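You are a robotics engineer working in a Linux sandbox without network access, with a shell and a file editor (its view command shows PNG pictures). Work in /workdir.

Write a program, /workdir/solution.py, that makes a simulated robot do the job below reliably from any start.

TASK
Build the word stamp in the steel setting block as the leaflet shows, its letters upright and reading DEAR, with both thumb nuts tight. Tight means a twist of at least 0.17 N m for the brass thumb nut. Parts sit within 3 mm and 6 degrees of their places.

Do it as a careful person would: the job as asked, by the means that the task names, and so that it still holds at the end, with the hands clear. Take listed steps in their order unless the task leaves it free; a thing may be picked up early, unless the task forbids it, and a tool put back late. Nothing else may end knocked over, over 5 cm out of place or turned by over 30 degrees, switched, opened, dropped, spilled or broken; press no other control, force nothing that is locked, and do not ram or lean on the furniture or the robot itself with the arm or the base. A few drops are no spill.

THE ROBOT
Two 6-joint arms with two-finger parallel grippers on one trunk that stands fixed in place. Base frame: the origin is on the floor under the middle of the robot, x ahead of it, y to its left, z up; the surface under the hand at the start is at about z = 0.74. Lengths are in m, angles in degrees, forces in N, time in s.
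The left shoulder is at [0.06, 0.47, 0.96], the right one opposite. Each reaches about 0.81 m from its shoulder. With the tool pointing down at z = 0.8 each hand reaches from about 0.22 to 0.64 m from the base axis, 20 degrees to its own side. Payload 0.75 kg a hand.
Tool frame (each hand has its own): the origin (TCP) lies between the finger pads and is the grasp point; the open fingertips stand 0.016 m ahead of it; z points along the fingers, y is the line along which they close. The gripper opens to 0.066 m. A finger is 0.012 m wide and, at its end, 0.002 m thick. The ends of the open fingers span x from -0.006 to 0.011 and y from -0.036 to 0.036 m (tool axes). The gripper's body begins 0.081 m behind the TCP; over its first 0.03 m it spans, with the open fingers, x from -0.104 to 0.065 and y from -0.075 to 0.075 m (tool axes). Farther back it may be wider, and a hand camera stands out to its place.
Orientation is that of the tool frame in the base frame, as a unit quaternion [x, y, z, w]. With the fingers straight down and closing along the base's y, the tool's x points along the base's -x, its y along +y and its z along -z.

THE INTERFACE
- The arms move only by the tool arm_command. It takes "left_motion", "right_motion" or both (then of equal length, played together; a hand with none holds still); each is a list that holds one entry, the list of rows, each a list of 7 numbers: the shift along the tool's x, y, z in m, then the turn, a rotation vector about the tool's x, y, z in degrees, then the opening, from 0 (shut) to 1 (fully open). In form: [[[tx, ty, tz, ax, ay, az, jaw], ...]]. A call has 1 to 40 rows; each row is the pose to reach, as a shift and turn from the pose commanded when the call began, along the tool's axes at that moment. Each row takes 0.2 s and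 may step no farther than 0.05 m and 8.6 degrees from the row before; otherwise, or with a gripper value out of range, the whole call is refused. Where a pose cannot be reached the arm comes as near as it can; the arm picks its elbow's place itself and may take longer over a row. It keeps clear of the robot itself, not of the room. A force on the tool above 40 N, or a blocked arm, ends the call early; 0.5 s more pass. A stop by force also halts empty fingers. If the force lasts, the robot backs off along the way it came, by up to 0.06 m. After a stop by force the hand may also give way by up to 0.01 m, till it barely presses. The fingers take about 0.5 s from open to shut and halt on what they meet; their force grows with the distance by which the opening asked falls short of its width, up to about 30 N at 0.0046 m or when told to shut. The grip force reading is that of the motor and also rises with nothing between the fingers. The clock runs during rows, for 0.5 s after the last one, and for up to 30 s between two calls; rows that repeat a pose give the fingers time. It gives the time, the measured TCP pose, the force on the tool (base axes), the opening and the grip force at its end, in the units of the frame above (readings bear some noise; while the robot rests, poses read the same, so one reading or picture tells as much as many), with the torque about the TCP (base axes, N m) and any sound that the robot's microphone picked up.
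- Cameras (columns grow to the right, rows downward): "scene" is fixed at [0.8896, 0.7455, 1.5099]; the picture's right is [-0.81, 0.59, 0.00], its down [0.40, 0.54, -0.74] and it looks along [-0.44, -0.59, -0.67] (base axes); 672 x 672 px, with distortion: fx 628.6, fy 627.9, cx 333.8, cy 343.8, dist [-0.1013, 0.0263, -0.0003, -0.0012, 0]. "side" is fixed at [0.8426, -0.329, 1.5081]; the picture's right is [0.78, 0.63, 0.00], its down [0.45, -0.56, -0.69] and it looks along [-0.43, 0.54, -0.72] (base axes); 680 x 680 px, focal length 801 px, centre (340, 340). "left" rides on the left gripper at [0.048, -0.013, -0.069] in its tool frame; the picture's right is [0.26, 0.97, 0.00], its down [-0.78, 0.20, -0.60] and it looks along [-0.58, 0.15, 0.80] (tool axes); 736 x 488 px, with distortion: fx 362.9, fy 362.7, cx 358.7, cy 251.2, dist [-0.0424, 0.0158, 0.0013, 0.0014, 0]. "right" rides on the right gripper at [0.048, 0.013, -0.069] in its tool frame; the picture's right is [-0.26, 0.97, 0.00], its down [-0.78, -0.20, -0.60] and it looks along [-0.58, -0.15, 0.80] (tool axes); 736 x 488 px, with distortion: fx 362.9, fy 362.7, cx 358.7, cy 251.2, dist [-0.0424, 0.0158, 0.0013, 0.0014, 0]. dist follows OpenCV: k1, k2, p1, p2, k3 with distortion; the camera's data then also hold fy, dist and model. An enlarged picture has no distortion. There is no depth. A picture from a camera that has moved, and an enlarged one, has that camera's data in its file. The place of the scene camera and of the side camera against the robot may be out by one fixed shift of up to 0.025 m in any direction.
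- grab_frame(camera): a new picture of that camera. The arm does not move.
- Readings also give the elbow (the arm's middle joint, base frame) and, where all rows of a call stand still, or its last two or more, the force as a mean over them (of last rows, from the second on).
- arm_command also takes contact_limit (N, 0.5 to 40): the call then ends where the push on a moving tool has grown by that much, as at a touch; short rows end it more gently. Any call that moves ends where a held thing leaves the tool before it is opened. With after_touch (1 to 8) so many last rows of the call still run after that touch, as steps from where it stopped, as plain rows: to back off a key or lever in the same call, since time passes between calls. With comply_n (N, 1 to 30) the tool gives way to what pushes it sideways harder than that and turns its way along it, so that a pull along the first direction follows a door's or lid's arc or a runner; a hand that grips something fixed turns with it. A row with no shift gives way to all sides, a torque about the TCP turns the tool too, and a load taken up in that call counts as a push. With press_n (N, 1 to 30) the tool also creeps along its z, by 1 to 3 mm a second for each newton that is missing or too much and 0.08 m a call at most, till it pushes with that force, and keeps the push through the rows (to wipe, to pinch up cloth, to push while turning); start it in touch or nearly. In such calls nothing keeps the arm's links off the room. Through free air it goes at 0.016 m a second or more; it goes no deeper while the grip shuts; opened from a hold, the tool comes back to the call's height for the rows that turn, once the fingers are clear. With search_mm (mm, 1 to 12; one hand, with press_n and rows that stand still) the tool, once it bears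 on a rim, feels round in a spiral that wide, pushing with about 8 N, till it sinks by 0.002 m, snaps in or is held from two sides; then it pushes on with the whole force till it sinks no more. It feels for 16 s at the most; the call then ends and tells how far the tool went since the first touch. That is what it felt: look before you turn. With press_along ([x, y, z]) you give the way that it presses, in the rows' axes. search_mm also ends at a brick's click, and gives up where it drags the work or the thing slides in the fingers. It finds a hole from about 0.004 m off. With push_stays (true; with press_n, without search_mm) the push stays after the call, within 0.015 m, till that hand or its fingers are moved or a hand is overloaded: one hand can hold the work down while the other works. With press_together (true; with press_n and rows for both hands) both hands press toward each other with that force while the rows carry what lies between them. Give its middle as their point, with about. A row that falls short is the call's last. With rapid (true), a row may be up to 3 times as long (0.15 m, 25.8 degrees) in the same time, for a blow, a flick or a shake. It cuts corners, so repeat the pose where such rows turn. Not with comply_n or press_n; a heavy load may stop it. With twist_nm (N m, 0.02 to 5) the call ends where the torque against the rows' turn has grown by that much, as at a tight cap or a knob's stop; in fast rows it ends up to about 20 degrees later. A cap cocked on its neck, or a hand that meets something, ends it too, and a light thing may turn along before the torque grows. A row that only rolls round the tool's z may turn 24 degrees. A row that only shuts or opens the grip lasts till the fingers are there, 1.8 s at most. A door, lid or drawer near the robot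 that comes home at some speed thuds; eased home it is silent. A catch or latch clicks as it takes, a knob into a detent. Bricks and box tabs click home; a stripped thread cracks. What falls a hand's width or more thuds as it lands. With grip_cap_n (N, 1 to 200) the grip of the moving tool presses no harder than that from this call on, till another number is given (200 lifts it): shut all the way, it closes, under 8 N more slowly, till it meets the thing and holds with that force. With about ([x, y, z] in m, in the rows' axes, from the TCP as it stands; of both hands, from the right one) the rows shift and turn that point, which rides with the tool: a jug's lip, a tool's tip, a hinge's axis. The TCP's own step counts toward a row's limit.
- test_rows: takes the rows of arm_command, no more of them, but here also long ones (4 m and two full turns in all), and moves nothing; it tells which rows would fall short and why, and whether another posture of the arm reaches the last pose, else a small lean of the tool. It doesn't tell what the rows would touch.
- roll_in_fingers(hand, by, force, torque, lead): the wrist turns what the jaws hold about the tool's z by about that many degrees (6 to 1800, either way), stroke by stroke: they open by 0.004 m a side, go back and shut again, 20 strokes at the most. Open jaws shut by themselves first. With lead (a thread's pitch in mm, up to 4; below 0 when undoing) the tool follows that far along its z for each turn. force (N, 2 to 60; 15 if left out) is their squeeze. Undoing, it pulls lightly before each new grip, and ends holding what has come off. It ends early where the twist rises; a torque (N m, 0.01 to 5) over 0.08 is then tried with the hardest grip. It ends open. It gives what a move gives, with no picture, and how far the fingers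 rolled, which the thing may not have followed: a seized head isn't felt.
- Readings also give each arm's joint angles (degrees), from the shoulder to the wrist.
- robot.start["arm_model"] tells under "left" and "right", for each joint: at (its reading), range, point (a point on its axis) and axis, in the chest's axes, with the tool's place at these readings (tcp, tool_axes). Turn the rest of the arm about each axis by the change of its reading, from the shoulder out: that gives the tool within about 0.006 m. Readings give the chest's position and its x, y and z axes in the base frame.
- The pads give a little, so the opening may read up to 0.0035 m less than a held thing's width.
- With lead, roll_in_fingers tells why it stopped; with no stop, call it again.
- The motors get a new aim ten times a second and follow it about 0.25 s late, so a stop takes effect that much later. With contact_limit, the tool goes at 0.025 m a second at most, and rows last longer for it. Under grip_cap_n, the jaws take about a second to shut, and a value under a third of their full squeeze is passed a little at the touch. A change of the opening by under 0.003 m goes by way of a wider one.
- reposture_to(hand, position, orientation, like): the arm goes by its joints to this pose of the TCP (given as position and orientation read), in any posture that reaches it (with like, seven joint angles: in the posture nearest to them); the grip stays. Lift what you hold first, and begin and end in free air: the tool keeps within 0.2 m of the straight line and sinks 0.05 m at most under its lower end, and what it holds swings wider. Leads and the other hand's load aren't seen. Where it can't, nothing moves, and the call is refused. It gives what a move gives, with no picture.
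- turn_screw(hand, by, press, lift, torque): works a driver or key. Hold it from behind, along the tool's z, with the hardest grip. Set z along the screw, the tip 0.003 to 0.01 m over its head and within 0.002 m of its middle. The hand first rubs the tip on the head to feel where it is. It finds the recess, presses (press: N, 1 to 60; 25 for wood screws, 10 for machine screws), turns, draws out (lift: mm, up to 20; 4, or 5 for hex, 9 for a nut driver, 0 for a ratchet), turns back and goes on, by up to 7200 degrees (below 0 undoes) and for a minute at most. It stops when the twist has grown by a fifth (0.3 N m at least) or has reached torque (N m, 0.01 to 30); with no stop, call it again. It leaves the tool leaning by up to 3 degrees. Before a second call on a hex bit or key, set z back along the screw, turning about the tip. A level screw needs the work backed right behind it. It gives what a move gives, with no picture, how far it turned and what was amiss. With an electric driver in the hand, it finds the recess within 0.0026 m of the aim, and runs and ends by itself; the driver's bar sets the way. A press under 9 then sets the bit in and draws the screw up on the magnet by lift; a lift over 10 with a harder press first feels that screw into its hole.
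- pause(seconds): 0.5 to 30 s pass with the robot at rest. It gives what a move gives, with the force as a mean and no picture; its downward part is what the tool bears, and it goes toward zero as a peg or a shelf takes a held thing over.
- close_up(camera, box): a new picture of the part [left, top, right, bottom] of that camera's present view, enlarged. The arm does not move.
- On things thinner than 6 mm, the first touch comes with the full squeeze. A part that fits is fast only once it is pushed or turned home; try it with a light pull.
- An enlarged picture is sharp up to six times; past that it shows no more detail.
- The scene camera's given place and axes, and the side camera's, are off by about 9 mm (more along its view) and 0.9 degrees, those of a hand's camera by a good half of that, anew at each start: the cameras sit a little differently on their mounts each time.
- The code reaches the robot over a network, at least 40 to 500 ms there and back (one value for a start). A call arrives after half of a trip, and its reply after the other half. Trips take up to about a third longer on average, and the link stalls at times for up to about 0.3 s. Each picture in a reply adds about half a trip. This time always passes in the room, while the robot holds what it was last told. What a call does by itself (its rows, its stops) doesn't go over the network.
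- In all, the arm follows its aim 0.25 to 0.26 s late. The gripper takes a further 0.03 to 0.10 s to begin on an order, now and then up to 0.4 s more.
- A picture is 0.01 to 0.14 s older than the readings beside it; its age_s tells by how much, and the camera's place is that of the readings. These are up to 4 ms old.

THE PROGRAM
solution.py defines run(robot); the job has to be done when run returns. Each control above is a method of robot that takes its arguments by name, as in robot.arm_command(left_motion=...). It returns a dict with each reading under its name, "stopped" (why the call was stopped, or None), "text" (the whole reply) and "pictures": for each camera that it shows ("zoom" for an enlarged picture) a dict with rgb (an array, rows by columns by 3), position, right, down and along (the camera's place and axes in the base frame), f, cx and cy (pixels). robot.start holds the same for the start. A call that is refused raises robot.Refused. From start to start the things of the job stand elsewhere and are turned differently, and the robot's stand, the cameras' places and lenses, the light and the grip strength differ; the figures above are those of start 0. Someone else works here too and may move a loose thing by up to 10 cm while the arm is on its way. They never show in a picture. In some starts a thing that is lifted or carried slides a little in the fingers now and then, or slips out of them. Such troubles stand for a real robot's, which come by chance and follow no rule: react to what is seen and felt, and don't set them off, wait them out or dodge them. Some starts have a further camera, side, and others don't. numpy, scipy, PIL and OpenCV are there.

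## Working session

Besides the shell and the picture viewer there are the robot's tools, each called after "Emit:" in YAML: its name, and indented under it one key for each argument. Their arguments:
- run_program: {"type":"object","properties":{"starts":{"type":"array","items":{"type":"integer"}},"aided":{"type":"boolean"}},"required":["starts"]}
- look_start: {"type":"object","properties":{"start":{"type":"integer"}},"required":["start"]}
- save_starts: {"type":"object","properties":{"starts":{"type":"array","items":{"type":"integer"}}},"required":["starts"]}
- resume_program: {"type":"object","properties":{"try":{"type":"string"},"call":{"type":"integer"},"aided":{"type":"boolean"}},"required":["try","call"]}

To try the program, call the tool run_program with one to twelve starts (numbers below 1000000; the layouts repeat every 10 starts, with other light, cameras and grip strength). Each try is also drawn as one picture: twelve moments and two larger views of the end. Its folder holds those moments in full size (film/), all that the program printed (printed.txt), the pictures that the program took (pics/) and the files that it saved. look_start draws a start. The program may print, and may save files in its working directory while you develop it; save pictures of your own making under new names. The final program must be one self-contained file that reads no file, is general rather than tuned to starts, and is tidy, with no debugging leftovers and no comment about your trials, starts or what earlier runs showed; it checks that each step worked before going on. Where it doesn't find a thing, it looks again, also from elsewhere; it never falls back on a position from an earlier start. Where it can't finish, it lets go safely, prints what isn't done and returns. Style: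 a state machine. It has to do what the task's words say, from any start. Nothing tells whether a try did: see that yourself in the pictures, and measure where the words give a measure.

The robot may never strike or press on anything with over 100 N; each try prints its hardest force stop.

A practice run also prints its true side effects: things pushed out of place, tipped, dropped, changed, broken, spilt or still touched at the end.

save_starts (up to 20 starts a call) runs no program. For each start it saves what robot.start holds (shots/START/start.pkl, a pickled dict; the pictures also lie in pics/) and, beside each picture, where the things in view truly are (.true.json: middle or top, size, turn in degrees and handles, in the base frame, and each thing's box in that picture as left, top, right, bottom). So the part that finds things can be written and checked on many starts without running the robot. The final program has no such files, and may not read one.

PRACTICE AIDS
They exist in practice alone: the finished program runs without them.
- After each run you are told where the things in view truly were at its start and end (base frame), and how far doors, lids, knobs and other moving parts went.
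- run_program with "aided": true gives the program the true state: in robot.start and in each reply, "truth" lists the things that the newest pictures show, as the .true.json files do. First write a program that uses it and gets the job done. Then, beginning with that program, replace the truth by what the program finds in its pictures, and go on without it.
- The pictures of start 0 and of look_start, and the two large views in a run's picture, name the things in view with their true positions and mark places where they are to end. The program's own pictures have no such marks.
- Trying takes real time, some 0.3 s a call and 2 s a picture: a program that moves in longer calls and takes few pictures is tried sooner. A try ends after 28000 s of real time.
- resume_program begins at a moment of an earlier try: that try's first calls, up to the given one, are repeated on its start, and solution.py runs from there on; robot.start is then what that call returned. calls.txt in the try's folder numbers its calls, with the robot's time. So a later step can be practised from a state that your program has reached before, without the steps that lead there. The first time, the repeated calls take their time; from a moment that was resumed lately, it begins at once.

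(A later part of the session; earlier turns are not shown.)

```bash
cd /workdir && cat src/a_geom.py src/b_vision.py
```

```text
import copy
import itertools

import cv2
import numpy as np
from scipy.spatial import ConvexHull
from scipy.spatial.transform import Rotation

MM = 1e-3
UP = np.array([0.0, 0.0, 1.0])


# ---------------------------------------------------------------- geometry

def pose(rot=None, at=(0, 0, 0)):
    out = np.eye(4)
    if rot is not None:
        out[:3, :3] = rot
    out[:3, 3] = at
    return out


def shift(x=0.0, y=0.0, z=0.0):
    return pose(None, (x, y, z))


def rotation(vector):
    return cv2.Rodrigues(np.asarray(vector, float))[0]


def rotvec(rot):
    return Rotation.from_matrix(rot[:3, :3]).as_rotvec()


def turn(axis, degrees):
    return pose(rotation(np.eye(3)['xyz'.index(axis)] * np.radians(degrees)))


def inv(t):
    return pose(t[:3, :3].T, -t[:3, :3].T @ t[:3, 3])


def apply(t, points):
    return np.asarray(points, float) @ t[:3, :3].T + t[:3, 3]


def unit(v):
    v = np.asarray(v, float)
    return v / np.maximum(np.linalg.norm(v, axis=-1, keepdims=True), 1e-12)


def wrap(degrees, period=360.0):
    return (degrees + period / 2) % period - period / 2


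def yaw_of(t):
    return np.degrees(np.arctan2(t[1, 0] - t[0, 1], t[0, 0] + t[1, 1]))


def angle_between(a, b):
    return np.degrees(np.arccos(np.clip(unit(a) @ unit(b), -1, 1)))


def swing(a, b):
    """The smallest rotation that takes direction a to direction b."""
    axis = np.cross(unit(a), unit(b))
    return rotation(unit(axis) * np.radians(angle_between(a, b)))


def step_of(t):
    """A pose as six numbers: shift and rotation vector."""
    return np.r_[t[:3, 3], rotvec(t)]


def pose_of(step):
    return pose(rotation(step[3:]), step[:3])


def adjoint(t):
    """Carries a small shift and turn from the frame t into the frame that t is given in."""
    rot = t[:3, :3]
    return np.block([[rot, np.cross(t[:3, 3], rot.T).T], [np.zeros((3, 3)), rot]])


def spread(mm, degrees):
    """The covariance of a pose from its standard errors along and about the three axes."""
    return np.diag(np.r_[np.ones(3) * mm * MM, np.ones(3) * np.radians(degrees)] ** 2)


class Solid:
    """A convex body."""

    BEVELS = unit([d for d in itertools.product((-2, -1, 0, 1, 2), repeat=3) if 2 in np.abs(d)])

    def __init__(self, points):
        self.points = np.asarray(points, float)
        self.planes = np.unique(np.round(ConvexHull(self.points).equations, 6), axis=0)
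        self.fence = np.vstack([self.planes, np.c_[self.BEVELS, -(self.points @ self.BEVELS.T).max(axis=0)]])

    def distance(self, points):
        return (points @ self.fence[:, :3].T + self.fence[:, 3]).max(axis=-1)

    def hides(self, eye, points, margin):
        """Which of the points lie behind the body, grown by margin, as seen from eye."""
        at_eye = self.planes[:, :3] @ eye + self.planes[:, 3] - margin
        rate = self.planes[:, :3] @ (points - eye).T + 1e-12
        cross = -at_eye[:, None] / rate
        return np.where(rate < 0, cross, 0).max(axis=0) < np.where(rate > 0, np.minimum(cross, 1), 1).min(axis=0)


def hull(points):
    return Solid(np.array(points, float) * MM)


def box(x0, x1, y0, y1, z0, z1):
    return hull(list(itertools.product((x0, x1), (y0, y1), (z0, z1))))


def drum(x, *rings):
    """An upright round body at x through rings (z, radius)."""
    around = np.linspace(0, 2 * np.pi, 12, endpoint=False)
    return hull([(x + r * np.cos(a), r * np.sin(a), z) for z, r in rings for a in around])


def outline(corners, z):
    """The closed chain of edges through corners (x, y) at height z."""
    points = [(x, y, z) for x, y in corners]
    return [(points[i - 1], points[i]) for i in range(len(points))]


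def rectangle(length, width, z, x=0.0):
    return outline([(x + i * length / 2, j * width / 2) for i, j in ((-1, -1), (1, -1), (1, 1), (-1, 1))], z)


def uprights(length, width, z0, z1):
    return [((i * length / 2, j * width / 2, z0), (i * length / 2, j * width / 2, z1))
            for i in (-1, 1) for j in (-1, 1)]


class Shape:
    """What a camera can see of a part, given in mm, with the origin in the middle of its foot.

    lines: straight edges; rings: level circles (x, z, radius); rods: upright round bodies whose
    flanks show (x, radius, z0, z1); balls: (z, radius); solids: convex bodies that hide edges.
    """

    def __init__(self, lines=(), rings=(), rods=(), balls=(), solids=()):
        self.lines = np.array(lines, float).reshape(-1, 2, 3) * MM
        self.rings, self.rods, self.balls = (np.array(v, float) * MM for v in (rings, rods, balls))
        self.solids = list(solids)

    def pieces(self, eye, length):
        """The edges as seen from eye, cut into pieces of about this length: middles and half spans."""
        lines = list(self.lines)
        for x, radius, z0, z1 in self.rods:
            toward = eye[:2] - (x, 0)
            opening = np.arccos(min(1.0, radius / max(np.linalg.norm(toward), 1e-9)))
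            for a in np.arctan2(toward[1], toward[0]) + np.array([opening, -opening]):
                lines.append(np.array([(x + radius * np.cos(a), radius * np.sin(a), z) for z in (z0, z1)]))
        circles = [(np.array([x, 0, z]), radius, np.eye(3)[0], np.eye(3)[1]) for x, z, radius in self.rings]
        for z, radius in self.balls:
            toward = eye - (0, 0, z)
            sine = radius / np.linalg.norm(toward)
            across = unit(np.cross(toward, (0.3, 0.9, 0.1)))
            circles.append(((0, 0, z) + toward * sine ** 2, radius * np.sqrt(1 - sine ** 2),
                            across, np.cross(unit(toward), across)))
        middles, spans = [], []
        for a, b in lines:
            count = max(1, int(round(np.linalg.norm(b - a) / length)))
            middles.append(a + (b - a) * ((np.arange(count) + 0.5) / count)[:, None])
            spans.append(np.tile((b - a) / count * 0.36, (count, 1)))
        for centre, radius, e1, e2 in circles:
            count = max(10, int(round(2 * np.pi * radius / length)))
            a = np.linspace(0, 2 * np.pi, count, endpoint=False)[:, None]
            middles.append(centre + radius * (np.cos(a) * e1 + np.sin(a) * e2))
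            spans.append(radius * min(0.12, 2.2 / count) * (np.cos(a) * e2 - np.sin(a) * e1))
        return np.vstack(middles), np.vstack(spans)


# ---------------------------------------------------------------- pictures and edge fitting

class Picture:
    """One picture with its lens. Points are given in the camera's own frame."""

    def __init__(self, data):
        self.rgb = np.asarray(data['rgb'], np.float32)
        self.height, self.width = self.rgb.shape[:2]
        self.f = np.array([data['f'], data.get('fy', data['f'])], float)
        self.centre = np.array([data['cx'], data['cy']], float) - 0.5
        self.dist = np.array(data.get('dist', np.zeros(5)), float)
        axes = np.array([data['right'], data['down'], data['along']], float).T
        self.given = pose(Rotation.from_matrix(axes).as_matrix(), data['position'])
        self.smooth = cv2.GaussianBlur(self.rgb, (0, 0), 0.6)

    def pixels(self, points):
        depth = np.maximum(points[..., 2], 1e-4)
        x, y = points[..., 0] / depth, points[..., 1] / depth
        k1, k2, p1, p2, k3 = self.dist.tolist()
        r2 = np.minimum(x * x + y * y, 2.5)
        gain = 1 + r2 * (k1 + r2 * (k2 + r2 * k3))
        u = x * gain + 2 * p1 * x * y + p2 * (r2 + 2 * x * x)
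        v = y * gain + 2 * p2 * x * y + p1 * (r2 + 2 * y * y)
        return np.stack([u, v], axis=-1) * self.f + self.centre

    def rays(self, pixels):
        lens = np.array([[self.f[0], 0, self.centre[0]], [0, self.f[1], self.centre[1]], [0, 0, 1]])
        flat = cv2.undistortPoints(np.asarray(pixels, float).reshape(-1, 1, 2), lens, self.dist)[:, 0]
        return np.c_[flat, np.ones(len(flat))]

    def inside(self, pixels, margin=3):
        u, v = pixels[..., 0], pixels[..., 1]
        return (u > margin) & (u < self.width - 1 - margin) & (v > margin) & (v < self.height - 1 - margin)

    def sample(self, pixels, image=None):
        grid = np.asarray(pixels, np.float32)
        flat = grid.reshape(grid.shape[0], -1, 2)
        image = self.smooth if image is None else image
        out = cv2.remap(image, flat, None, cv2.INTER_LINEAR, borderMode=cv2.BORDER_REPLICATE)
        return out.reshape(grid.shape[:-1] + image.shape[2:])


def directions(image, blur):
    """For each pixel the direction of its edge as a doubled angle, of length 1 on a clear edge."""
    soft = cv2.GaussianBlur(image, (0, 0), max(0.6, blur / 2))
    add = np.ones((1, 3))
    gain = (max(1.0, blur / 1.5) / 4 / (25 + 0.12 * cv2.transform(soft, add))) ** 2
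    gx, gy = cv2.Sobel(soft, -1, 1, 0), cv2.Sobel(soft, -1, 0, 1)
    xx, yy, xy = (cv2.transform(a * b, add) * gain for a, b in ((gx, gx), (gy, gy), (gx, gy)))
    total = xx + yy + 0.04
    return cv2.GaussianBlur(cv2.merge([(xx - yy) / total, 2 * xy / total]), (0, 0), blur)


def doubled(along):
    """The doubled angle of the normal to edges that run along these directions."""
    t = unit(along)
    return np.c_[t[:, 1] ** 2 - t[:, 0] ** 2, -2 * t[:, 0] * t[:, 1]]


def unhidden(points, bodies):
    """Which points (camera frame) are behind none of bodies: (solids, pose in the camera, margin)."""
    seen = points[:, 2] > 0.01
    for solids, place, margin in bodies:
        back = inv(place)
        local = apply(back, points)
        for solid in solids:
            seen &= ~solid.hides(back[:3, 3], local, margin)
    return seen


class Edges:
    """The visible edge pieces of a shape at a guessed pose, and the steps in the picture near each."""

    def __init__(self, picture, shape, place, others, reach, piece_px=11):
        self.picture = picture
        eye = inv(place)[:3, 3]
        length = np.clip(piece_px * np.linalg.norm(eye - (0, 0, 0.015)) / picture.f[0], 1.5 * MM, 8 * MM)
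        self.length = length
        middles, spans = shape.pieces(eye, length)
        facing = unhidden(apply(place, middles), [(shape.solids, place, -0.3 * MM)])
        self.possible = facing.sum()
        ends = [apply(place, middles + k * spans) for k in (-1, 1)]
        first, last = picture.pixels(ends[0]), picture.pixels(ends[1])
        keep = picture.inside(first) & picture.inside(last) & (np.linalg.norm(last - first, axis=1) > 1.5)
        keep &= facing & unhidden(ends[0], others) & unhidden(ends[1], others)
        self.index = np.flatnonzero(keep)
        self.points = middles[keep]
        self.count = len(self.points)
        if not self.count:
            return
        self.origin = picture.pixels(apply(place, self.points))
        self.half = half = (last - first)[keep] / 2
        self.normal = unit(half[:, ::-1] * (1, -1))
        self.offsets = np.arange(-reach, reach + 0.25, 0.5)
        wide = np.arange(-reach - 1, reach + 1.25, 0.5)
        grid = (self.origin[:, None, None] + wide[None, :, None, None] * self.normal[:, None, None]
                + np.linspace(-1, 1, 7)[None, None, :, None] * half[:, None, None])
        profile = picture.sample(grid).mean(axis=2)
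        step = np.linalg.norm(profile[:, 4:] - profile[:, :-4], axis=2)
        self.step = step / (25 + 0.35 * (profile[:, 4:] + profile[:, :-4]).mean(axis=2) / 2)
        middle, before, after = self.step[:, 1:-1], self.step[:, :-2], self.step[:, 2:]
        peak = (middle > before) & (middle >= after) & (middle > 0.08)
        self.strength = np.where(peak, middle / (middle + 0.35), 0)
        bend = np.minimum(before - 2 * middle + after, -1e-6)
        self.peaks = self.offsets[1:-1] + 0.5 * np.clip(0.5 * (before - after) / bend, -1, 1)

    def moved(self, points):
        """How far along their normals the pieces lie from where they were sought (camera frame)."""
        return ((self.picture.pixels(points) - self.origin) * self.normal).sum(axis=-1)

    def rates(self, place):
        """Pixels along the normals for each of the six small moves of the shape in its own frame."""
        now = self.moved(apply(place, self.points))
        return np.stack([(self.moved(apply(place @ pose_of(d), self.points)) - now) / 1e-5
                         for d in np.eye(6) * 1e-5], axis=1), now

    def match(self, now, sigma):
        """For each piece the way to the likeliest step in the picture, and its weight."""
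        gap = self.peaks - now[:, None]
        score = self.strength / (1 + (gap / sigma) ** 2) ** 2
        best = score.argmax(axis=1)
        rows = np.arange(self.count)
        return gap[rows, best], score[rows, best]


def hunt(picture, shape, place, cov, others):
    """The pose near place whose edges lie best on the picture's, from a cloud of tries that shrinks."""
    edges = Edges(picture, shape, place, others, 2, piece_px=9)
    if edges.count < 8:
        return place
    pick = np.linspace(0, edges.count - 1, min(edges.count, 140)).astype(int)
    points, normals, origin = edges.points[pick], doubled(edges.half[pick]), edges.origin[pick]
    root = np.linalg.cholesky(cov)
    levers = np.array([((d[:3] + np.cross(d[3:], points)) @ place[:3, :3].T).ravel() for d in np.eye(6)])

    def project(tries):
        moved = (tries @ root.T @ levers).reshape(len(tries), -1, 3) + apply(place, points)
        return picture.pixels(moved.astype(np.float32))

    random = np.random.default_rng(0)
    tries = np.vstack([np.zeros(6), random.standard_normal((3000, 6)) * 1.3])
    scatter = np.sqrt(((project(tries[:100]) - origin) ** 2).sum(axis=2).mean())
    width = 1.3
    while scatter > 2.5:
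        field = directions(picture.rgb, min(max(1.0, scatter / 6), 6.0))
        pixels = project(tries)
        found = picture.sample(pixels, field) * picture.inside(pixels)[..., None]
        score = found.reshape(len(tries), -1) @ normals.ravel() / len(points)
        best = tries[np.argsort(0.002 * (tries ** 2).sum(axis=1) - score)[:30]]
        scatter, width = scatter / 2.2, width / 2.2
        tries = np.vstack([best, np.repeat(best, 50, axis=0) + random.standard_normal((1500, 6)) * width])
    return place @ pose_of(root @ tries[0])


class Sight:
    """The pose of a shape in a picture, fitted to its edges from start under a prior (place, cov).

    score is the share of its visible edges that were found, share how much of it is in view. The
    picture alone asks for the move d from self.place that makes d'.info.d / 2 - pull.d smallest.
    """

    def __init__(self, picture, shape, place, cov, start, others):
        self.place, self.score, self.share, self.count = start, 0.0, 0.0, 0
        firmness = np.linalg.inv(cov)
        for reach, sigma in ((9, 3.5), (6, 2.0), (4, 1.0), (3, 0.8)):
            edges = Edges(picture, shape, self.place, others, reach)
            if edges.count < 8:
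                return
            rates, now = edges.rates(self.place)
            off, move = step_of(inv(place) @ self.place), np.zeros(6)
            for _ in range(5):
                gap, weight = edges.match(now + rates @ move, sigma)
                self.info = rates.T @ (rates * weight[:, None]) * 3
                ask = rates.T @ (weight * gap) * 3 - firmness @ (off + move)
                move += np.linalg.solve(self.info + firmness, ask)
            self.place = self.place @ pose_of(move)
        self.pull = firmness @ (off + move)
        self.score = np.mean((np.abs(gap) < 1.2) & (weight > 0.1))
        self.count, self.share = edges.count, edges.count / edges.possible


def scan(picture, look, table, bounds, others, keep):
    """Likely poses (camera frame) of a part that stands on the plane table, within bounds of it.

    The picture is laid flat at the height of the part's face, and the face's edges are tried there.
    """
    middles, spans = look.shape.pieces(np.array([0.0, 0.0, 1.0]), look.grain * MM)
    flat = (np.abs(middles[:, 2] - look.face * MM) < 1e-6) & (spans[:, 2] == 0)
    grain = look.grain * MM
    middles, spans = middles[flat, :2] / grain, spans[flat, :2]
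    half = int(np.linalg.norm(middles, axis=1).max()) + 2
    xs, ys = (np.arange(low - half * grain, high + half * grain, grain) for low, high in bounds)
    grid = apply(table, np.dstack([*np.meshgrid(xs, ys), np.full((len(ys), len(xs)), look.face * MM)]))
    pixels = picture.pixels(grid)
    seen = picture.inside(pixels) & (grid[..., 2] > 0.4 * np.linalg.norm(grid, axis=2))
    sparse = grid[::4, ::4]
    free = unhidden(sparse.reshape(-1, 3), others).reshape(sparse.shape[:2]).astype(np.uint8)
    seen &= cv2.resize(cv2.erode(free, None), None, fx=4, fy=4)[:len(ys), :len(xs)] > 0
    if not seen.any():
        return []
    rows, columns = np.nonzero(seen)
    top, left = max(rows.min() - 2 * half, 0), max(columns.min() - 2 * half, 0)
    crop = np.s_[top:rows.max() + 2 * half + 1, left:columns.max() + 2 * half + 1]
    shrink = grain * picture.f[0] / np.median(np.linalg.norm(grid[seen], axis=1))
    source = cv2.GaussianBlur(picture.rgb, (0, 0), max(0.3, 0.4 * shrink))
    field = directions(picture.sample(pixels[crop], source), 0.8) * seen[crop][..., None]
    best = best_yaw = None
    for yaw in np.arange(0, look.period, look.yaw_step):
        rot = turn('z', yaw)[:2, :2]
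        cells = np.rint(middles @ rot.T).astype(int) + half
        stencil = np.zeros((2 * half + 1, 2 * half + 1, 2), np.float32)
        np.add.at(stencil, (cells[:, 1], cells[:, 0]), doubled(spans @ rot.T))
        response = cv2.matchTemplate(field, stencil, cv2.TM_CCORR) / len(cells)
        if best is None:
            best, best_yaw = response, np.zeros(response.shape)
        best_yaw[response > best] = yaw
        best = np.maximum(best, response)
    found = []
    while len(found) < keep and best.max() > look.faintest:
        row, column = np.unravel_index(best.argmax(), best.shape)
        found.append(table @ shift(xs[left + column + half], ys[top + row + half]) @ turn('z', best_yaw[row, column]))
        cv2.circle(best, (int(column), int(row)), int(0.012 / grain), 0, -1)
    return found
```

```bash
cd /workdir && cat src/c_kin.py src/d_parts.py
```

```text
# ---------------------------------------------------------------- kinematics

SIDES = {'left': 1, 'right': -1}
UPPER_ARM, FOREARM, HAND = (0.05967, 0.3), 0.3, 0.1997
STRETCH = np.hypot(*UPPER_ARM) + FOREARM
LIMITS = np.array([(-175, 175), (-104, 70), (2, 178), (-175, 175), (-105, 126), (-175, 175)], float)


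def shoulder_of(sign):
    return np.array([0.06, 0.47 * sign, 0.96])


def links(sign, q):
    """The frames of shoulder, elbow, wrist and tool at joint angles q."""
    shoulder = pose(None, shoulder_of(sign)) @ turn('z', -sign * q[0]) @ turn('y', q[1])
    elbow = shoulder @ shift(UPPER_ARM[0], 0, UPPER_ARM[1]) @ turn('y', q[2] - 90)
    wrist = elbow @ shift(FOREARM) @ turn('x', -sign * q[3]) @ turn('y', q[4])
    return shoulder, elbow, wrist, wrist @ shift(HAND) @ turn('x', -sign * q[5]) @ turn('y', 90)


def tool_at(sign, q):
    return links(sign, q)[3]


def joints_for(sign, tool):
    """The joint angles for a tool pose with the elbow up; a wrist out of reach is drawn in."""
    to_wrist = tool[:3, 3] - HAND * tool[:3, 2] - shoulder_of(sign)
    upper, bend = np.hypot(*UPPER_ARM), np.arctan2(*UPPER_ARM)
    far = min(np.linalg.norm(to_wrist), STRETCH)
    at_shoulder = np.arccos(np.clip((upper ** 2 + far ** 2 - FOREARM ** 2) / (2 * upper * far), -1, 1))
    at_elbow = np.arccos(np.clip((far ** 2 - upper ** 2 - FOREARM ** 2) / (2 * upper * FOREARM), -1, 1))
    q = np.degrees([-sign * np.arctan2(to_wrist[1], to_wrist[0]),
                    np.arctan2(np.hypot(*to_wrist[:2]), to_wrist[2]) - at_shoulder - bend, at_elbow + bend])
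    m = inv(turn('z', -sign * q[0]) @ turn('y', q[1] + q[2] - 90)) @ tool @ turn('y', -90)
    return np.r_[q, np.degrees([-sign * np.arctan2(m[1, 0], -m[2, 0]), np.arccos(np.clip(m[0, 0], -1, 1)),
                                -sign * np.arctan2(m[0, 1], m[0, 2])])]


def jacobian(sign, q):
    """The tool's shift (m) and turn (rad), in base axes, for one radian of each joint."""
    shoulder, elbow, wrist, tool = links(sign, q)
    axes = np.array([-sign * UP, shoulder[:3, 1], elbow[:3, 1], -sign * elbow[:3, 0], wrist[:3, 1], -sign * wrist[:3, 0]])
    points = np.array([f[:3, 3] for f in (shoulder, shoulder, elbow, elbow, wrist, wrist)])
    return np.vstack([np.cross(axes, tool[:3, 3] - points).T, axes.T])


def hanging(at, yaw):
    """The tool pointing down at this place; at yaw 0 its camera looks along the base's x."""
    return pose(None, at) @ turn('z', yaw) @ turn('y', 180)


# ---------------------------------------------------------------- the parts (mm)

WORD = 'DEAR'
PITCH, STUD_X = 21.5, 54.0
POCKET_FLOOR, FRAME_TOP, STUD_TIP = 9.5, 13.8, 50.0
LETTER_NECK, LETTER_TOP, PLATE_TOP, NUT_TOP = 17.0, 31.0, 9.7, 14.0
FOOT_BAR = [(-6.7, -10.1), (6.7, -10.1), (6.7, -8.55), (-6.7, -8.55)]
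GLYPHS = {
    'D': [[(-5.3, 7.8), (-5.3, -5.2), (0.8, -5.2), (2.6, -4.8), (4.2, -3.9), (5.9, -1.7), (6.4, 0.6), (6.2, 3.4),
           (5.0, 5.7), (3.8, 6.8), (1.9, 7.5), (-0.6, 7.8)],
          [(-2.6, 5.8), (-0.1, 5.8), (2.3, 5.0), (3.4, 3.7), (3.8, 1.3), (3.4, -1.0), (1.5, -2.9), (-0.7, -3.2),
           (-2.6, -3.2)]],
    'E': [[(-4.9, 7.8), (-4.9, -5.2), (5.9, -5.2), (5.9, -3.2), (-2.2, -3.2), (-2.2, 0.4), (4.9, 0.4), (4.9, 2.4),
           (-2.2, 2.4), (-2.2, 5.8), (5.5, 5.8), (5.5, 7.8)]],
    'A': [[(-1.5, 7.7), (-6.3, -5.3), (-3.6, -5.3), (-2.4, -2.0), (2.6, -2.0), (3.8, -5.3), (6.5, -5.3), (1.7, 7.7)],
          [(0.1, 5.7), (2.0, 0.0), (-1.8, 0.0)]],
    'R': [[(-5.7, 7.7), (-5.7, -5.3), (-3.0, -5.3), (-3.0, -0.4), (0.3, -0.4), (3.4, -5.3), (6.3, -5.3), (2.9, 0.1),
           (4.9, 1.3), (5.7, 2.7), (5.7, 4.6), (5.0, 6.2), (4.0, 7.0), (2.0, 7.7)],
          [(-3.0, 5.6), (1.9, 5.5), (2.9, 4.5), (2.9, 2.9), (1.7, 1.8), (-3.0, 1.8)]],
}


class Look:
    """How to find one sort of part.

    face: the height of its top face; spots: points on that face; paint(colours, which): whether the
    colours at those spots that show suit it; period: the turn after which it looks the same; grain
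    (mm) and yaw_step: how finely to scan; faintest: the least answer of a scan that is followed up.
    """

    def __init__(self, shape, face, spots, paint, period, grain, yaw_step, faintest):
        self.shape, self.face, self.paint = shape, face, paint
        self.spots = np.array([(x, y, face) for x, y in spots]) * MM
        self.period, self.grain, self.yaw_step, self.faintest = period, grain, yaw_step, faintest
        self.corners = np.vstack([solid.points for solid in shape.solids])
        self.size = np.ptp(self.corners[:, :2], axis=0).max()


def grey(colours, _):
    return np.median(np.ptp(colours, axis=1) / (colours.max(axis=1) + 25)) < 0.3


def red(colours, _):
    r, g, b = colours.T + 5
    return np.mean((r > 1.3 * g) & (g - b < 0.15 * (r - b))) > 0.6


def brass(colours, _):
    r, g, b = colours.T + 5
    return np.mean((g - b > 0.55 * (r - b)) & (g < 1.12 * r) & (b < 0.92 * g)) > 0.6


def block_look():
    lines = (rectangle(160, 62, 16) + rectangle(160, 62, 2.7) + uprights(160, 62, 2.7, 16)
             + rectangle(132, 40.8, 16) + rectangle(86, 22.5, POCKET_FLOOR))
    solids = [box(-80, 80, 20, 31, 2.7, 16), box(-80, 80, -31, -20, 2.7, 16), box(65.6, 80, -31, 31, 2.7, 16),
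              box(-80, -65.6, -31, 31, 2.7, 16), box(-80, 80, -31, 31, 2.7, 9)]
    spots = itertools.product(range(-70, 71, 14), (-26, 26))
    return Look(Shape(lines, solids=solids), 16, spots, grey, 180, 2.5, 3, 0.13)


def frame_look():
    lines = rectangle(130, 38, FRAME_TOP) + rectangle(130, 38, 0) + uprights(130, 38, 0, FRAME_TOP)
    for slot in range(4):
        lines += rectangle(18.3, 20, FRAME_TOP, (slot - 1.5) * PITCH)
    studs = (-STUD_X, STUD_X)
    solids = [box(-65, 65, -19, 19, 0, FRAME_TOP)] + [drum(x, (0, 3), (45, 3), (STUD_TIP, 1.2)) for x in studs]
    shape = Shape(lines, rods=[(x, 3, 16, 44) for x in studs], solids=solids)
    return Look(shape, FRAME_TOP, itertools.product(range(-60, 61, 12), (-15, 15)), grey, 180, 2.0, 3, 0.13)


def letter_look(letter):
    lines = (rectangle(19.6, 24, LETTER_TOP) + rectangle(20, 24, LETTER_NECK) + uprights(20, 24, LETTER_NECK, 30)
             + rectangle(16, 17.8, 2.3) + uprights(16, 17.8, 2.3, LETTER_NECK))
    strokes = GLYPHS[letter] + [FOOT_BAR]
    for stroke in strokes:
        lines += outline(stroke, LETTER_TOP)
    spots = list(itertools.product(np.arange(-8, 8.1, 1), np.arange(-10.3, 10, 1)))
    inked = np.array([sum(cv2.pointPolygonTest(np.float32(s), p, False) > 0 for s in strokes) % 2 for p in spots])

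    def printed(colours, which):
        light = colours.mean(axis=1)
        return light.std() > 8 and inked[which].std() > 0 and np.corrcoef(light, inked[which])[0, 1] < -0.72

    solids = [box(-10, 10, -12, 12, LETTER_NECK, LETTER_TOP), box(-8, 8, -8.9, 8.9, 0, LETTER_NECK)]
    return Look(Shape(lines, solids=solids), LETTER_TOP, spots, printed, 360, 1.0, 12, 0.15)


def handle_look():
    lines = rectangle(130, 28, PLATE_TOP) + rectangle(130, 28, 0) + uprights(130, 28, 0, PLATE_TOP)
    knob = drum(0, *[(43.8 + 13.2 * np.sin(a), 13.2 * np.cos(a)) for a in np.radians([-70, -35, 0, 35, 70])])
    shape = Shape(lines, rings=[(x, PLATE_TOP, 3.3) for x in (-STUD_X, STUD_X)], balls=[(43.8, 13.2)],
                  solids=[box(-65, 65, -14, 14, 0, PLATE_TOP), drum(0, (0, 10), (35, 8)), knob])
    return Look(shape, PLATE_TOP, itertools.product(range(-60, 61, 12), (-10, 10)), red, 180, 2.0, 3, 0.13)


def nut_look():
    shape = Shape(rings=[(0, NUT_TOP, 11.95), (0, NUT_TOP, 3.35), (0, 4, 12.4)], rods=[(0, 12.5, 5, 13)],
                  solids=[drum(0, (4, 12.3), (NUT_TOP, 12.0))])
    spots = [(r * np.cos(a), r * np.sin(a)) for r in (6, 9.5) for a in np.radians(np.arange(0, 360, 30))]
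    return Look(shape, NUT_TOP, spots, brass, 1, 1.0, 1, 0.2)


def leaflet_look():
    ends = (-211, 211)
    lines = rectangle(422, 194, 4) + [((x, -97, 4), (x, 54.6, 265)) for x in ends]
    board = hull([(x, y + back, z) for x in ends for y, z in ((-97, 4), (54.6, 265)) for back in (0, 2)])
    spots = itertools.product(range(-200, 201, 25), (-40, 0, 40, 85))
    return Look(Shape(lines, solids=[board, box(-211, 211, -97, 97, 0, 4)]), 4, spots, grey, 360, 5, 3, 0.06)


LEAFLET_BULK = hull([(x, y, z) for x in (-211, 211) for y, z in ((-99, 0), (97, 0), (97, 4), (55, 266))])


def fingers_shape(opening):
    """The two fingers in the tool frame at this opening (m)."""
    lines, solids = [], []
    for sign in (-1, 1):
        def at(x, y, z):
            return x, sign * (opening / MM / 2 - 0.15 + y), z

        front, outer, back = at(9, 0, 16), at(9, 1.7, 16), at(-0.9, 0, 16)
        lines += [(front, outer), (front, back), (outer, at(17.5, 18.1, -24)), (back, at(-14.5, 3.7, -24))]
        waist = [at(x, y, -34) for x in (19.6, -18) for y in (4.6, 22.3)]
        root = [at(x, y, z) for x in (29, -27) for y in (6, 27) for z in (-47, -62)]
        solids += [hull([front, outer, back, at(-0.9, 1.7, 16)] + waist), hull(waist + root)]
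    return Shape(lines, solids=solids)


class Part:
    def __init__(self, name, look):
        self.name, self.look = name, look

    def __repr__(self):
        return self.name
```

```bash
cd /workdir && cat src/e_belief.py src/f_eyes.py src/g_arm.py
```

```text
# ---------------------------------------------------------------- what is known

TABLE_Z = 0.74
TABLE = 'table'
JOINT_DOUBT = np.array([1.0, 0.6, 0.6, 3.5, 0.6, 4.5])
WANDER = spread(0.6, 0.15)
ON_TABLE = spread((40, 40, 0.1), (0.1, 0.1, 20))


class Belief:
    """A Kalman filter over the arms' joint offsets, the hand cameras' mounts and the parts' poses.

    Each arm also has a small pose error, its wander, that fades as the arm moves on. A part rests on
    the table, on another part or in a hand (named by its side), and its pose is kept relative to that.
    """

    def __init__(self, parts):
        keys = [(side, what) for side in SIDES for what in ('joints', 'mount', 'wander')] + [TABLE] + list(parts)
        self.slot = {key: slice(6 * i, 6 * i + 6) for i, key in enumerate(keys)}
        self.x = np.zeros(6 * len(keys))
        self.cov = np.zeros((len(self.x), len(self.x)))
        self.support, self.base, self.joints = {}, {}, {}
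        self.reset(TABLE, spread((0, 0, 2), 0))
        for side in SIDES:
            self.reset((side, 'joints'), np.diag(np.radians(JOINT_DOUBT) ** 2))
            self.reset((side, 'mount'), spread(5, 0.45))
            self.reset((side, 'wander'), WANDER)

    def copy(self):
        twin = copy.copy(self)
        for name in ('x', 'cov', 'support', 'base', 'joints'):
            setattr(twin, name, getattr(self, name).copy())
        return twin

    def reset(self, key, cov):
        slot = self.slot[key]
        self.x[slot] = self.cov[slot] = self.cov[:, slot] = 0
        self.cov[slot, slot] = cov

    def loosen(self, key, cov):
        self.cov[self.slot[key], self.slot[key]] += cov

    def seat(self, part, support, place, cov):
        """From now on the part rests on support, at place in its frame."""
        self.support[part], self.base[part] = support, place
        self.reset(part, cov)

    def forget(self, part):
        self.support.pop(part, None)

    def knows(self, part):
        return part == TABLE or part in SIDES or (part in self.support and self.knows(self.support[part]))

    def arm_at(self, side, q):
        """Takes note of an arm's joint readings."""
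        if side in self.joints:
            way = step_of(inv(tool_at(SIDES[side], self.joints[side])) @ tool_at(SIDES[side], q))
            kept = np.exp(-(np.linalg.norm(way[:3]) + 0.1 * np.linalg.norm(way[3:])) / 0.15)
            slot = self.slot[side, 'wander']
            self.x[slot] *= kept
            self.cov[slot] *= kept
            self.cov[:, slot] *= kept
            self.cov[slot, slot] += WANDER * (1 - kept ** 2)
        self.joints[side] = q

    def tool(self, side, q):
        """Where the tool truly is at joint readings q."""
        tool = tool_at(SIDES[side], q + np.degrees(self.x[self.slot[side, 'joints']]))
        wander = self.x[self.slot[side, 'wander']]
        return pose(rotation(wander[3:]) @ tool[:3, :3], tool[:3, 3] + wander[:3])

    def readings_for(self, side, tool):
        """The joint readings at which the tool truly has this pose."""
        wander = self.x[self.slot[side, 'wander']]
        plain = pose(rotation(-wander[3:]) @ tool[:3, :3], tool[:3, 3] - wander[:3])
        return joints_for(SIDES[side], plain) - np.degrees(self.x[self.slot[side, 'joints']])

    def locate(self, key):
        """The pose in the base frame of a hand, a camera, the table or a part, and its rates by the state."""
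        if key in SIDES:
            place = self.tool(key, self.joints[key])
            rates, carry = np.zeros((6, len(self.x))), adjoint(shift(*place[:3, 3]))
            true_q = self.joints[key] + np.degrees(self.x[self.slot[key, 'joints']])
            rates[:, self.slot[key, 'joints']] = carry @ jacobian(SIDES[key], true_q)
            rates[:, self.slot[key, 'wander']] = carry
            return place, rates
        if key == TABLE:
            under, rates = shift(z=TABLE_Z), np.zeros((6, len(self.x)))
        else:
            under, rates = self.locate(self.support[key])
            under = under @ self.base[key]
        step = self.x[self.slot[key]]
        rates[:, self.slot[key]] = adjoint(under @ shift(*step[:3]))
        return under @ pose_of(step), rates

    def place(self, key):
        return self.locate(key)[0]

    def between(self, a, b):
        """The pose of b in the frame of a, and the rates of its small moves in its own frame."""
        (first, first_rates), (second, second_rates) = self.locate(a), self.locate(b)
        return inv(first) @ second, adjoint(inv(second)) @ (second_rates - first_rates)

    def expect(self, a, b):
        place, rates = self.between(a, b)
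        return place, rates @ self.cov @ rates.T

    def learn(self, camera, key, sight, size):
        """Takes in a sight of a thing of this size; tells how surprising it was (chi squared)."""
        eye = inv(sight.place)[:3, 3]
        floor = spread(0.1, np.degrees(0.2 * MM / size))
        floor[:3, :3] += np.outer(eye, eye) * (0.12 * MM / size) ** 2
        soften = np.linalg.inv(np.eye(6) + sight.info @ floor)
        info, pull = soften @ sight.info, soften @ sight.pull
        prior = self.x.copy()
        for _ in range(4):
            place, rates = self.between(camera, key)
            off = step_of(inv(sight.place) @ place) + rates @ (prior - self.x)
            cov = rates @ self.cov @ rates.T
            share = np.linalg.inv(np.eye(6) + info @ cov)
            ask = share @ (pull - info @ off)
            self.x = prior + self.cov @ rates.T @ ask
        gain = self.cov @ rates.T
        self.cov = self.cov - gain @ share @ info @ gain.T
        self.cov = (self.cov + self.cov.T) / 2
        return ask @ (cov + np.linalg.inv(info + np.eye(6))) @ ask


# ---------------------------------------------------------------- looking

class Eyes:
    """Reads the hand cameras' pictures into the belief."""

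    def __init__(self, parts):
        self.parts = parts
        self.belief = Belief(parts)
        self.picture = self.side = self.camera = self.fingers = None

    def show(self, side, picture, tool, opening):
        """Makes this picture, taken with the tool read at this pose, the one that is looked at."""
        self.picture, self.side, self.camera = picture, side, (side, 'mount')
        self.fingers = fingers_shape(opening)
        if self.camera not in self.belief.base:
            self.belief.support[self.camera], self.belief.base[self.camera] = side, inv(tool) @ picture.given
        self.belief.arm_at(side, joints_for(SIDES[side], picture.given @ inv(self.belief.base[self.camera])))

    def screens(self, belief, but=None):
        """What may hide edges in the picture: the fingers and the known parts."""
        back = inv(belief.place(self.camera))
        bodies = [(self.fingers.solids, back @ belief.place(self.side), 0.8 * MM)]
        return bodies + [(part.look.shape.solids, back @ belief.place(part), 0.5 * MM)
                         for part in self.parts if part is not but and belief.knows(part)]

    def gauge_fingers(self):
        """Finds the empty fingers in the picture, which tells how the camera sits on the hand."""
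        place, cov = self.belief.expect(self.camera, self.side)
        cov = cov + spread(0.3, 0.1)
        sight = Sight(self.picture, self.fingers, place, cov, hunt(self.picture, self.fingers, place, cov, []), [])
        if sight.score < 0.5:
            return False
        self.belief.learn(self.camera, self.side, sight, 0.05)
        return True

    def sight(self, belief, part, slack, pinned=False):
        """The part as seen near where the belief has it, give or take slack; None if it isn't there."""
        place, cov = belief.expect(self.camera, part)
        cov = cov + slack + spread(0.2, 0.2)
        cloud = cov
        if pinned:
            ray = unit(inv(place)[:3, 3])
            pin = np.diag([0, 0, 0, 0, 0, np.radians(part.look.yaw_step) ** -2])
            pin[:3, :3] = (np.eye(3) - np.outer(ray, ray)) / (1.2 * part.look.grain * MM) ** 2
            cloud = np.linalg.inv(np.linalg.inv(cov) + pin)
        shape, others = part.look.shape, self.screens(belief, part)
        sight = Sight(self.picture, shape, place, cov, hunt(self.picture, shape, place, cloud, others), others)
        sight.painted = sight.score > 0 and self.painted(part.look, sight.place, others)
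        self.last = sight
        return sight if sight.painted and sight.score > 0.5 and sight.share > 0.3 else None

    def painted(self, look, place, others):
        spots = apply(place, look.spots)
        pixels = self.picture.pixels(spots)
        which = self.picture.inside(pixels) & unhidden(spots, others + [(look.shape.solids, place, -0.3 * MM)])
        return which.mean() > 0.15 and look.paint(self.picture.sample(pixels[which][None])[0], which)

    def track(self, part, slack=spread(0, 0)):
        """Updates a part that should be about where it is believed to be; tells whether it was seen."""
        sight = self.sight(self.belief, part, slack)
        if sight:
            self.take(part, sight, slack)
        return bool(sight)

    def take(self, part, sight, slack):
        trial = self.belief.copy()
        if trial.learn(self.camera, part, sight, part.look.size) < 20:
            self.belief = trial
        else:
            self.belief.loosen(part, slack)
            self.belief.learn(self.camera, part, sight, part.look.size)

    def find(self, part, bounds, tries=3):
        """Seeks a part on the table within bounds (x and y ranges); tells whether it was seen."""
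        camera, table = self.belief.place(self.camera), self.belief.place(TABLE)
        fingers = self.screens(self.belief)[:1]
        best = None
        for guess in scan(self.picture, part.look, inv(camera) @ table, bounds, fingers, tries):
            trial = self.belief.copy()
            trial.seat(part, TABLE, inv(table) @ camera @ guess, ON_TABLE)
            if self.taken(trial, part):
                continue
            sight = self.sight(trial, part, spread(0, 0), pinned=True)
            if sight and (best is None or sight.score * sight.share ** 0.5 > best[0]):
                best = sight.score * sight.share ** 0.5, trial, sight
        if best is None:
            return False
        _, trial, sight = best
        self.last = sight
        if self.belief.support.get(part) == TABLE:
            sight = self.same_way(part, sight, trial)
            unmoved = self.belief.copy()
            if unmoved.learn(self.camera, part, sight, part.look.size) < 20:
                self.belief = unmoved
                return True
        trial.learn(self.camera, part, sight, part.look.size)
        self.belief = trial
        return True

    def taken(self, trial, part):
        """Whether another part is known to stand where the trial has this one."""
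        at = trial.place(part)[:3, 3]
        return any(other is not part and other.look is part.look and trial.knows(other)
                   and np.linalg.norm(trial.place(other)[:3, 3] - at) < 0.018 for other in self.parts)

    def same_way(self, part, sight, trial):
        """Of the turns at which a part looks the same, takes the one nearest to its believed turn."""
        turned = yaw_of(inv(sight.place) @ self.belief.between(self.camera, part)[0])
        flip = turn('z', turned - wrap(turned, part.look.period))
        trial.base[part] = trial.base[part] @ flip
        carry = adjoint(flip)
        sight.place, sight.info, sight.pull = sight.place @ flip, carry.T @ sight.info @ carry, carry.T @ sight.pull
        return sight


def make_parts():
    nut = nut_look()
    return ([Part('setting block', block_look()), Part('frame', frame_look()), Part('handle', handle_look())]
            + [Part('letter ' + letter, letter_look(letter)) for letter in WORD]
            + [Part('first nut', nut), Part('second nut', nut), Part('leaflet', leaflet_look())])


# ---------------------------------------------------------------- moving

SAG = np.array([0.0, -1.13, -0.38, 0.0, 0.0, 0.0])
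PLAY = np.array([0.12, 0.72, 0.33, 0.09, 0.1, 0.22])
FULL_OPENING = 0.066


class Trouble(Exception):
    """A step didn't work as it should."""


def line(sign, start, end, step=0.02):
    """Joint angles along the straight way from start to end, with the wrist kept within its range."""
    a, b = tool_at(sign, start)[:3, 3], tool_at(sign, end)[:3, 3]
    count = int(max(np.linalg.norm(b - a) / step, np.abs(end - start).max() / (step * 400))) + 1
    shares = np.arange(1, count) / count
    return [joints_for(sign, pose(tool_at(sign, start + s * (end - start))[:3, :3], a + s * (b - a)))
            for s in shares] + [end]


class Arm:
    """One arm, led joint by joint so that its sag and the play of its friction are made up for."""

    def __init__(self, robot, side):
        self.robot, self.side, self.sign = robot, side, SIDES[side]
        self.sag, self.way = SAG.copy(), np.zeros(6)
        self.jaw = FULL_OPENING
        self.read(robot.start)
        self.aim = self.q + SAG

    def read(self, reply):
        side = self.side
        self.reply = reply
        self.tool = pose(Rotation.from_quat(reply[side + '_orientation']).as_matrix(), reply[side + '_position'])
        self.q = joints_for(self.sign, self.tool)
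        self.opening = reply[side + '_gripper_width']
        self.push = reply.get(side + '_mean force', reply[side + '_ft_force'])[2]

    def call(self, control, **arguments):
        try:
            self.read(getattr(self.robot, control)(**arguments))
        except self.robot.Refused as refusal:
            raise Trouble(f'{control} was refused: {refusal}')
        return self.reply

    def rows(self, steps, **options):
        """Plays rows given as poses from the present aim; tells why they were stopped, if they were."""
        jaw = float(np.clip(self.jaw / FULL_OPENING, 0, 1))
        rows = [[*step[:3].tolist(), *np.degrees(step[3:]).tolist(), jaw] for step in steps]
        return self.call('arm_command', **{self.side + '_motion': [rows]}, **options)['stopped']

    def anchor(self, q):
        """Goes to joint angles q through free air, after which the aim is known exactly."""
        tool = tool_at(self.sign, q + SAG)
        self.call('reposture_to', hand=self.side, position=tool[:3, 3].tolist(),
                  orientation=Rotation.from_matrix(tool[:3, :3]).as_quat().tolist(),
                  like=np.insert(q, 2, 0.0).tolist())
        self.aim, self.sag = q + SAG, SAG.copy()
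        self.way = np.sign(self.aim - self.sag - self.q)

    def lost_aim(self):
        """After the robot has moved its aim by itself, it lies about where the arm rests."""
        self.aim = self.q + self.sag + self.way * PLAY

    def follow(self, path, rest=2, **options):
        """Leads the arm along a path of joint readings; tells why it was stopped, if it was."""
        aims, turning_point = [self.aim], self.q.copy()
        led = np.zeros(6, bool)
        for q in path:
            moved = np.abs(q - turning_point) > 0.03
            self.way = np.where(moved, np.sign(q - turning_point), self.way)
            turning_point = np.where(moved, q, turning_point)
            led |= moved
            aims += line(self.sign, aims[-1], np.where(led, q + self.sag + self.way * PLAY, self.aim), 0.04)
        aims = [self.aim] + self.paced(aims) + [aims[-1]] * rest
        while len(aims) > 1:
            back = inv(tool_at(self.sign, aims[0]))
            steps = [step_of(back @ tool_at(self.sign, aim)) for aim in aims[1:41]]
            count = next((i for i, step in enumerate(steps) if np.linalg.norm(step[3:]) > 2.8), len(steps))
            stopped = self.rows(steps[:count], **options)
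            aims = aims[count:]
            self.aim = aims[0]
            if stopped:
                self.lost_aim()
                return stopped
        self.sag += 0.7 * led * np.clip(self.aim - self.q - self.sag - self.way * PLAY, -1, 1)
        return None

    def paced(self, aims):
        """The aims as rows of an even pace that starts and ends gently."""
        tools = [tool_at(self.sign, aim) for aim in aims]
        steps = [step_of(inv(a) @ b) for a, b in zip(tools, tools[1:])]
        costs = [max(np.linalg.norm(s[:3]) / 0.035, np.degrees(np.linalg.norm(s[3:])) / 7.5) + 1e-6 for s in steps]
        marks = np.r_[0, np.cumsum(costs)]
        times = np.linspace(0, 1, int(1.3 * marks[-1] + 1.5 * np.sqrt(marks[-1])) + 2)[1:]
        along = marks[-1] * (0.5 * times + 0.5 * times ** 2 * (3 - 2 * times))
        return list(np.array([np.interp(along, marks, joint) for joint in np.array(aims).T]).T)

    def grip(self, opening, **options):
        self.jaw = opening
        self.rows([np.zeros(6)] * 3, **options)

    def picture(self, box=None):
        if box is None:
            return Picture(self.robot.grab_frame(camera=self.side)['pictures'][self.side])
        return Picture(self.robot.close_up(camera=self.side, box=box)['pictures']['zoom'])
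```

```bash
cd /workdir && cat tools/dev.py tools/build.py tools/mont.py tools/pk.py exp/t_find.py exp/m4.py; ls runs runs/010_start20
```

```text
import sys,json,pickle,glob,time,os
sys.path.insert(0,'/workdir/tools')
from mont import mont
for f in sorted(glob.glob('/workdir/src/[a-z]_*.py')): exec(compile(open(f).read(),f,'exec'))
np.set_printoptions(precision=2,suppress=True,linewidth=170)
def loadpic(base):
    d=json.load(open(base+'.json')); d['rgb']=cv2.imread(base+'.png')[:,:,::-1]; return Picture(d)
def loadpk(f):
    d=pickle.load(open(f,'rb')); return Picture(d['pic']),d['r']
def truepose(x,y,yaw,z=0.74): return shift(x,y,z)@turn('z',yaw)
def draw(pic,items,scale=1,others=(),img=None):
    im=cv2.resize(pic.rgb[:,:,::-1].astype(np.uint8),None,fx=scale,fy=scale,interpolation=cv2.INTER_CUBIC) if img is None else img
    im=np.ascontiguousarray(im)
    for shape,place in items:
        e=Edges(pic,shape,place,others,3,piece_px=7)
        if not e.count: continue
        g,w=e.match(np.zeros(e.count),1.0)
        for p,ww in zip(e.origin,w):
            cv2.circle(im,tuple(int(round(v*16)) for v in (p+.5)*scale-.5),16,(0,255,0) if ww>0.15 else (255,0,255),-1,cv2.LINE_AA,4)
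    return im
def overlay(eyes,scale=1):
    B=eyes.belief; im=draw(eyes.picture,[(eyes.fingers,B.between(eyes.camera,eyes.side)[0])],scale)
    for p in eyes.parts:
        if B.knows(p): im=draw(eyes.picture,[(p.look.shape,B.between(eyes.camera,p)[0])],scale,eyes.screens(B,p),im)
    return im
def P6(v): return pose_of(np.r_[np.array(v[:3])*MM,np.radians(v[3:6])])
def S6(T): return step_of(T)*[1e3,1e3,1e3,57.296,57.296,57.296]
def toolof(r,side): return pose(Rotation.from_quat(r[side+'_orientation']).as_matrix(),r[side+'_position'])
NAMES={'steel setting block':0,'letter frame':1,'red stamp handle':2,'letter block':3,'brass thumb nut':7,'stamp leaflet':9}
def layout(s):
    """true poses of the parts of a layout, in make_parts order"""
    best={}
    for st in (s%10,s%10+10):
        for f in sorted(glob.glob(f'/workdir/shots/{st}/pics/*.true.json')):
            T=json.load(open(f))['things']
            for n,i in NAMES.items():
                L=[truepose(*t['centre'][:2],t['yaw']) for t in T if t['name']==n]
                if len(L)>len(best.get(i,[])): best[i]=L
    return [t for i in sorted(best) for t in best[i]]
def errors(eyes,truth):
    out=[]
    for i,p in enumerate(eyes.parts):
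        if not eyes.belief.knows(p): out.append('--'); continue
        if i>=len(truth): out.append('(%.3f,%.3f,%.0f)'%(*eyes.belief.place(p)[:2,3],yaw_of(eyes.belief.place(p)))); continue
        T=eyes.belief.place(p); c=[truth[7],truth[8]] if i in(7,8) else [truth[i]]
        t=min(c,key=lambda t:np.linalg.norm((t-T)[:3,3])); d=(T-t)[:3,3]*1e3
        out.append('%.1f,%.1f,%.0f'%(d[0],d[1],wrap(yaw_of(T)-yaw_of(t),p.look.period)))
    return ' | '.join(out)
"""build.py [last_letter] [extra files...] : concatenates src parts (up to last_letter) and extras into solution.py"""
import sys,glob,os
last=sys.argv[1] if len(sys.argv)>1 else 'z'
text=''.join(open(f).read() for f in sorted(glob.glob('/workdir/src/[a-z]_*.py')) if os.path.basename(f)[0]<=last)
for f in sys.argv[2:]: text+='\n\n'+open(f).read()
compile(text,'solution.py','exec'); open('/workdir/solution.py','w').write(text); print(len(text.splitlines()),'lines')
import sys, cv2, numpy as np
def mont(files, cols, out, scale=1.0):
    ims=[cv2.imread(f) if isinstance(f,str) else f for f in files]
    ims=[cv2.resize(i,None,fx=scale,fy=scale,interpolation=cv2.INTER_AREA if scale<1 else cv2.INTER_CUBIC) for i in ims]
    h=max(i.shape[0] for i in ims); w=max(i.shape[1] for i in ims)
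    rows=(len(ims)+cols-1)//cols
    M=np.zeros((rows*h,cols*w,3),np.uint8)
    for k,i in enumerate(ims):
        M[(k//cols)*h:(k//cols)*h+i.shape[0],(k%cols)*w:(k%cols)*w+i.shape[1]]=i
    cv2.imwrite(out,M)
if __name__=='__main__':
    mont(sys.argv[4:],int(sys.argv[2]),sys.argv[1],float(sys.argv[3]))
import pickle,sys,cv2,numpy as np
sys.path.insert(0,'/workdir/tools')
from mont import mont
def load(f): return pickle.load(open(f,'rb'))
if __name__=='__main__':
    mont([load(f)['pic']['rgb'][:,:,::-1].copy() for f in sys.argv[4:]],int(sys.argv[2]),sys.argv[1],float(sys.argv[3]))
exec(open('/workdir/tools/dev.py').read())
parts=make_parts(); ims=[]
for s in map(int,sys.argv[1:]):
    d=pickle.load(open(f'shots/{s}/start.pkl','rb')); E=Eyes(parts); truth=layout(s); t0=time.time()
    for side in SIDES:
        E.show(side,Picture(d['pictures'][side]),toolof(d,side),d[side+'_gripper_width']); ok=E.gauge_fingers(); log=''
        for rep in range(2):
          for p in parts:
            if rep and E.belief.knows(p): continue
            if E.find(p,((.2,.6),(-.25,.42) if p.name!='leaflet' else (.2,.75))): log+=' %s %.2f/%.2f'%(p.name[-5:],E.last.score,E.last.share)
        print(s,side,ok,log); ims.append(overlay(E))
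    print('   ',errors(E,truth),'%.1fs'%(time.time()-t0))
mont(ims,2,'view/a.png',1 if len(ims)<=6 else .7)
import pickle
def run(robot):
    A={s:Arm(robot,s) for s in SIDES}; L,R=A['left'],A['right']; log=[]
    R.anchor(joints_for(-1,hanging((.28,-.34,1.07),15)))
    L.anchor(joints_for(1,hanging((.33,.12,1.07),0)))
    L.anchor(joints_for(1,hanging((.40,.10,.93),0)))
    def play(offsets,rest=1):
        T=tool_at(1,L.aim); L.rows([np.r_[T[:3,:3].T@np.array(o,float),0,0,0] for o in offsets+[offsets[-1]]*rest]); L.aim=joints_for(1,shift(*offsets[-1])@T)
    rng=np.random.default_rng(0)
    for k in range(6):
        G0=hanging((rng.uniform(.43,.48),rng.uniform(.07,.17),.87),rng.choice([-90,80]))
        for c in ('plain','again','dither'):
            L.follow(line(1,L.q,joints_for(1,hanging((.38+rng.uniform(-.03,.03),.1+rng.uniform(-.08,.08),.92),yaw_of(G0@turn('y',180))))))
            G=G0.copy(); L.follow(line(1,L.q,joints_for(1,shift(z=.02)@G))+[joints_for(1,G)],rest=3); E=[]
            out=unit(G[:3,3]-shoulder_of(1))*[1,1,0]; side=np.cross(UP,out)
            for i in range(5):
                e=(G-L.tool)[:3,3]; E.append(-e*1e3)
                if i==4: break
                if c=='plain': play([e*[1,1,0]+[0,0,min(e[2],0)]])
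                if c=='again':
                    back=UP*.024+side*.005-out*.006; play([e+back*.7,e+back,e+back,e+back*.6,e+back*.3,e+back*.12,e],2)
                if c=='dither':
                    e=e*[1,1,0]+[0,0,min(e[2],0)]; play([e+(side*np.cos(a)+out*np.sin(a))*r+UP*.002*(r>0) for a,r in zip(np.arange(7)*2.1,(.004,.0035,.003,.0025,.002,.0015,0))],2)
            for i in range(4):
                G=shift(z=-.0025)@G; play([UP*-.0025]); E.append((L.tool-G)[:3,3]*1e3)
            log.append((c,np.array(E)@np.array([unit(out),unit(side),UP]).T))
    pickle.dump(log,open('log.pkl','wb'))
runs:
002_start16
003_start1
004_start11
005_start11
005_start21
006_start6
007_start12
007_start2
007_start22
008_start12
009_start13
010_start20
010_start23
010_start24
010_start25
010_start27
010_start28
010_start29
011_start24
011_start29
012_start24
012_start29

runs/010_start20:
calls.txt
film
film.png
pics
printed.txt
s0.pkl
s1.pkl
s2.pkl
s3.pkl
s4.pkl
s5.pkl
solution.py
```

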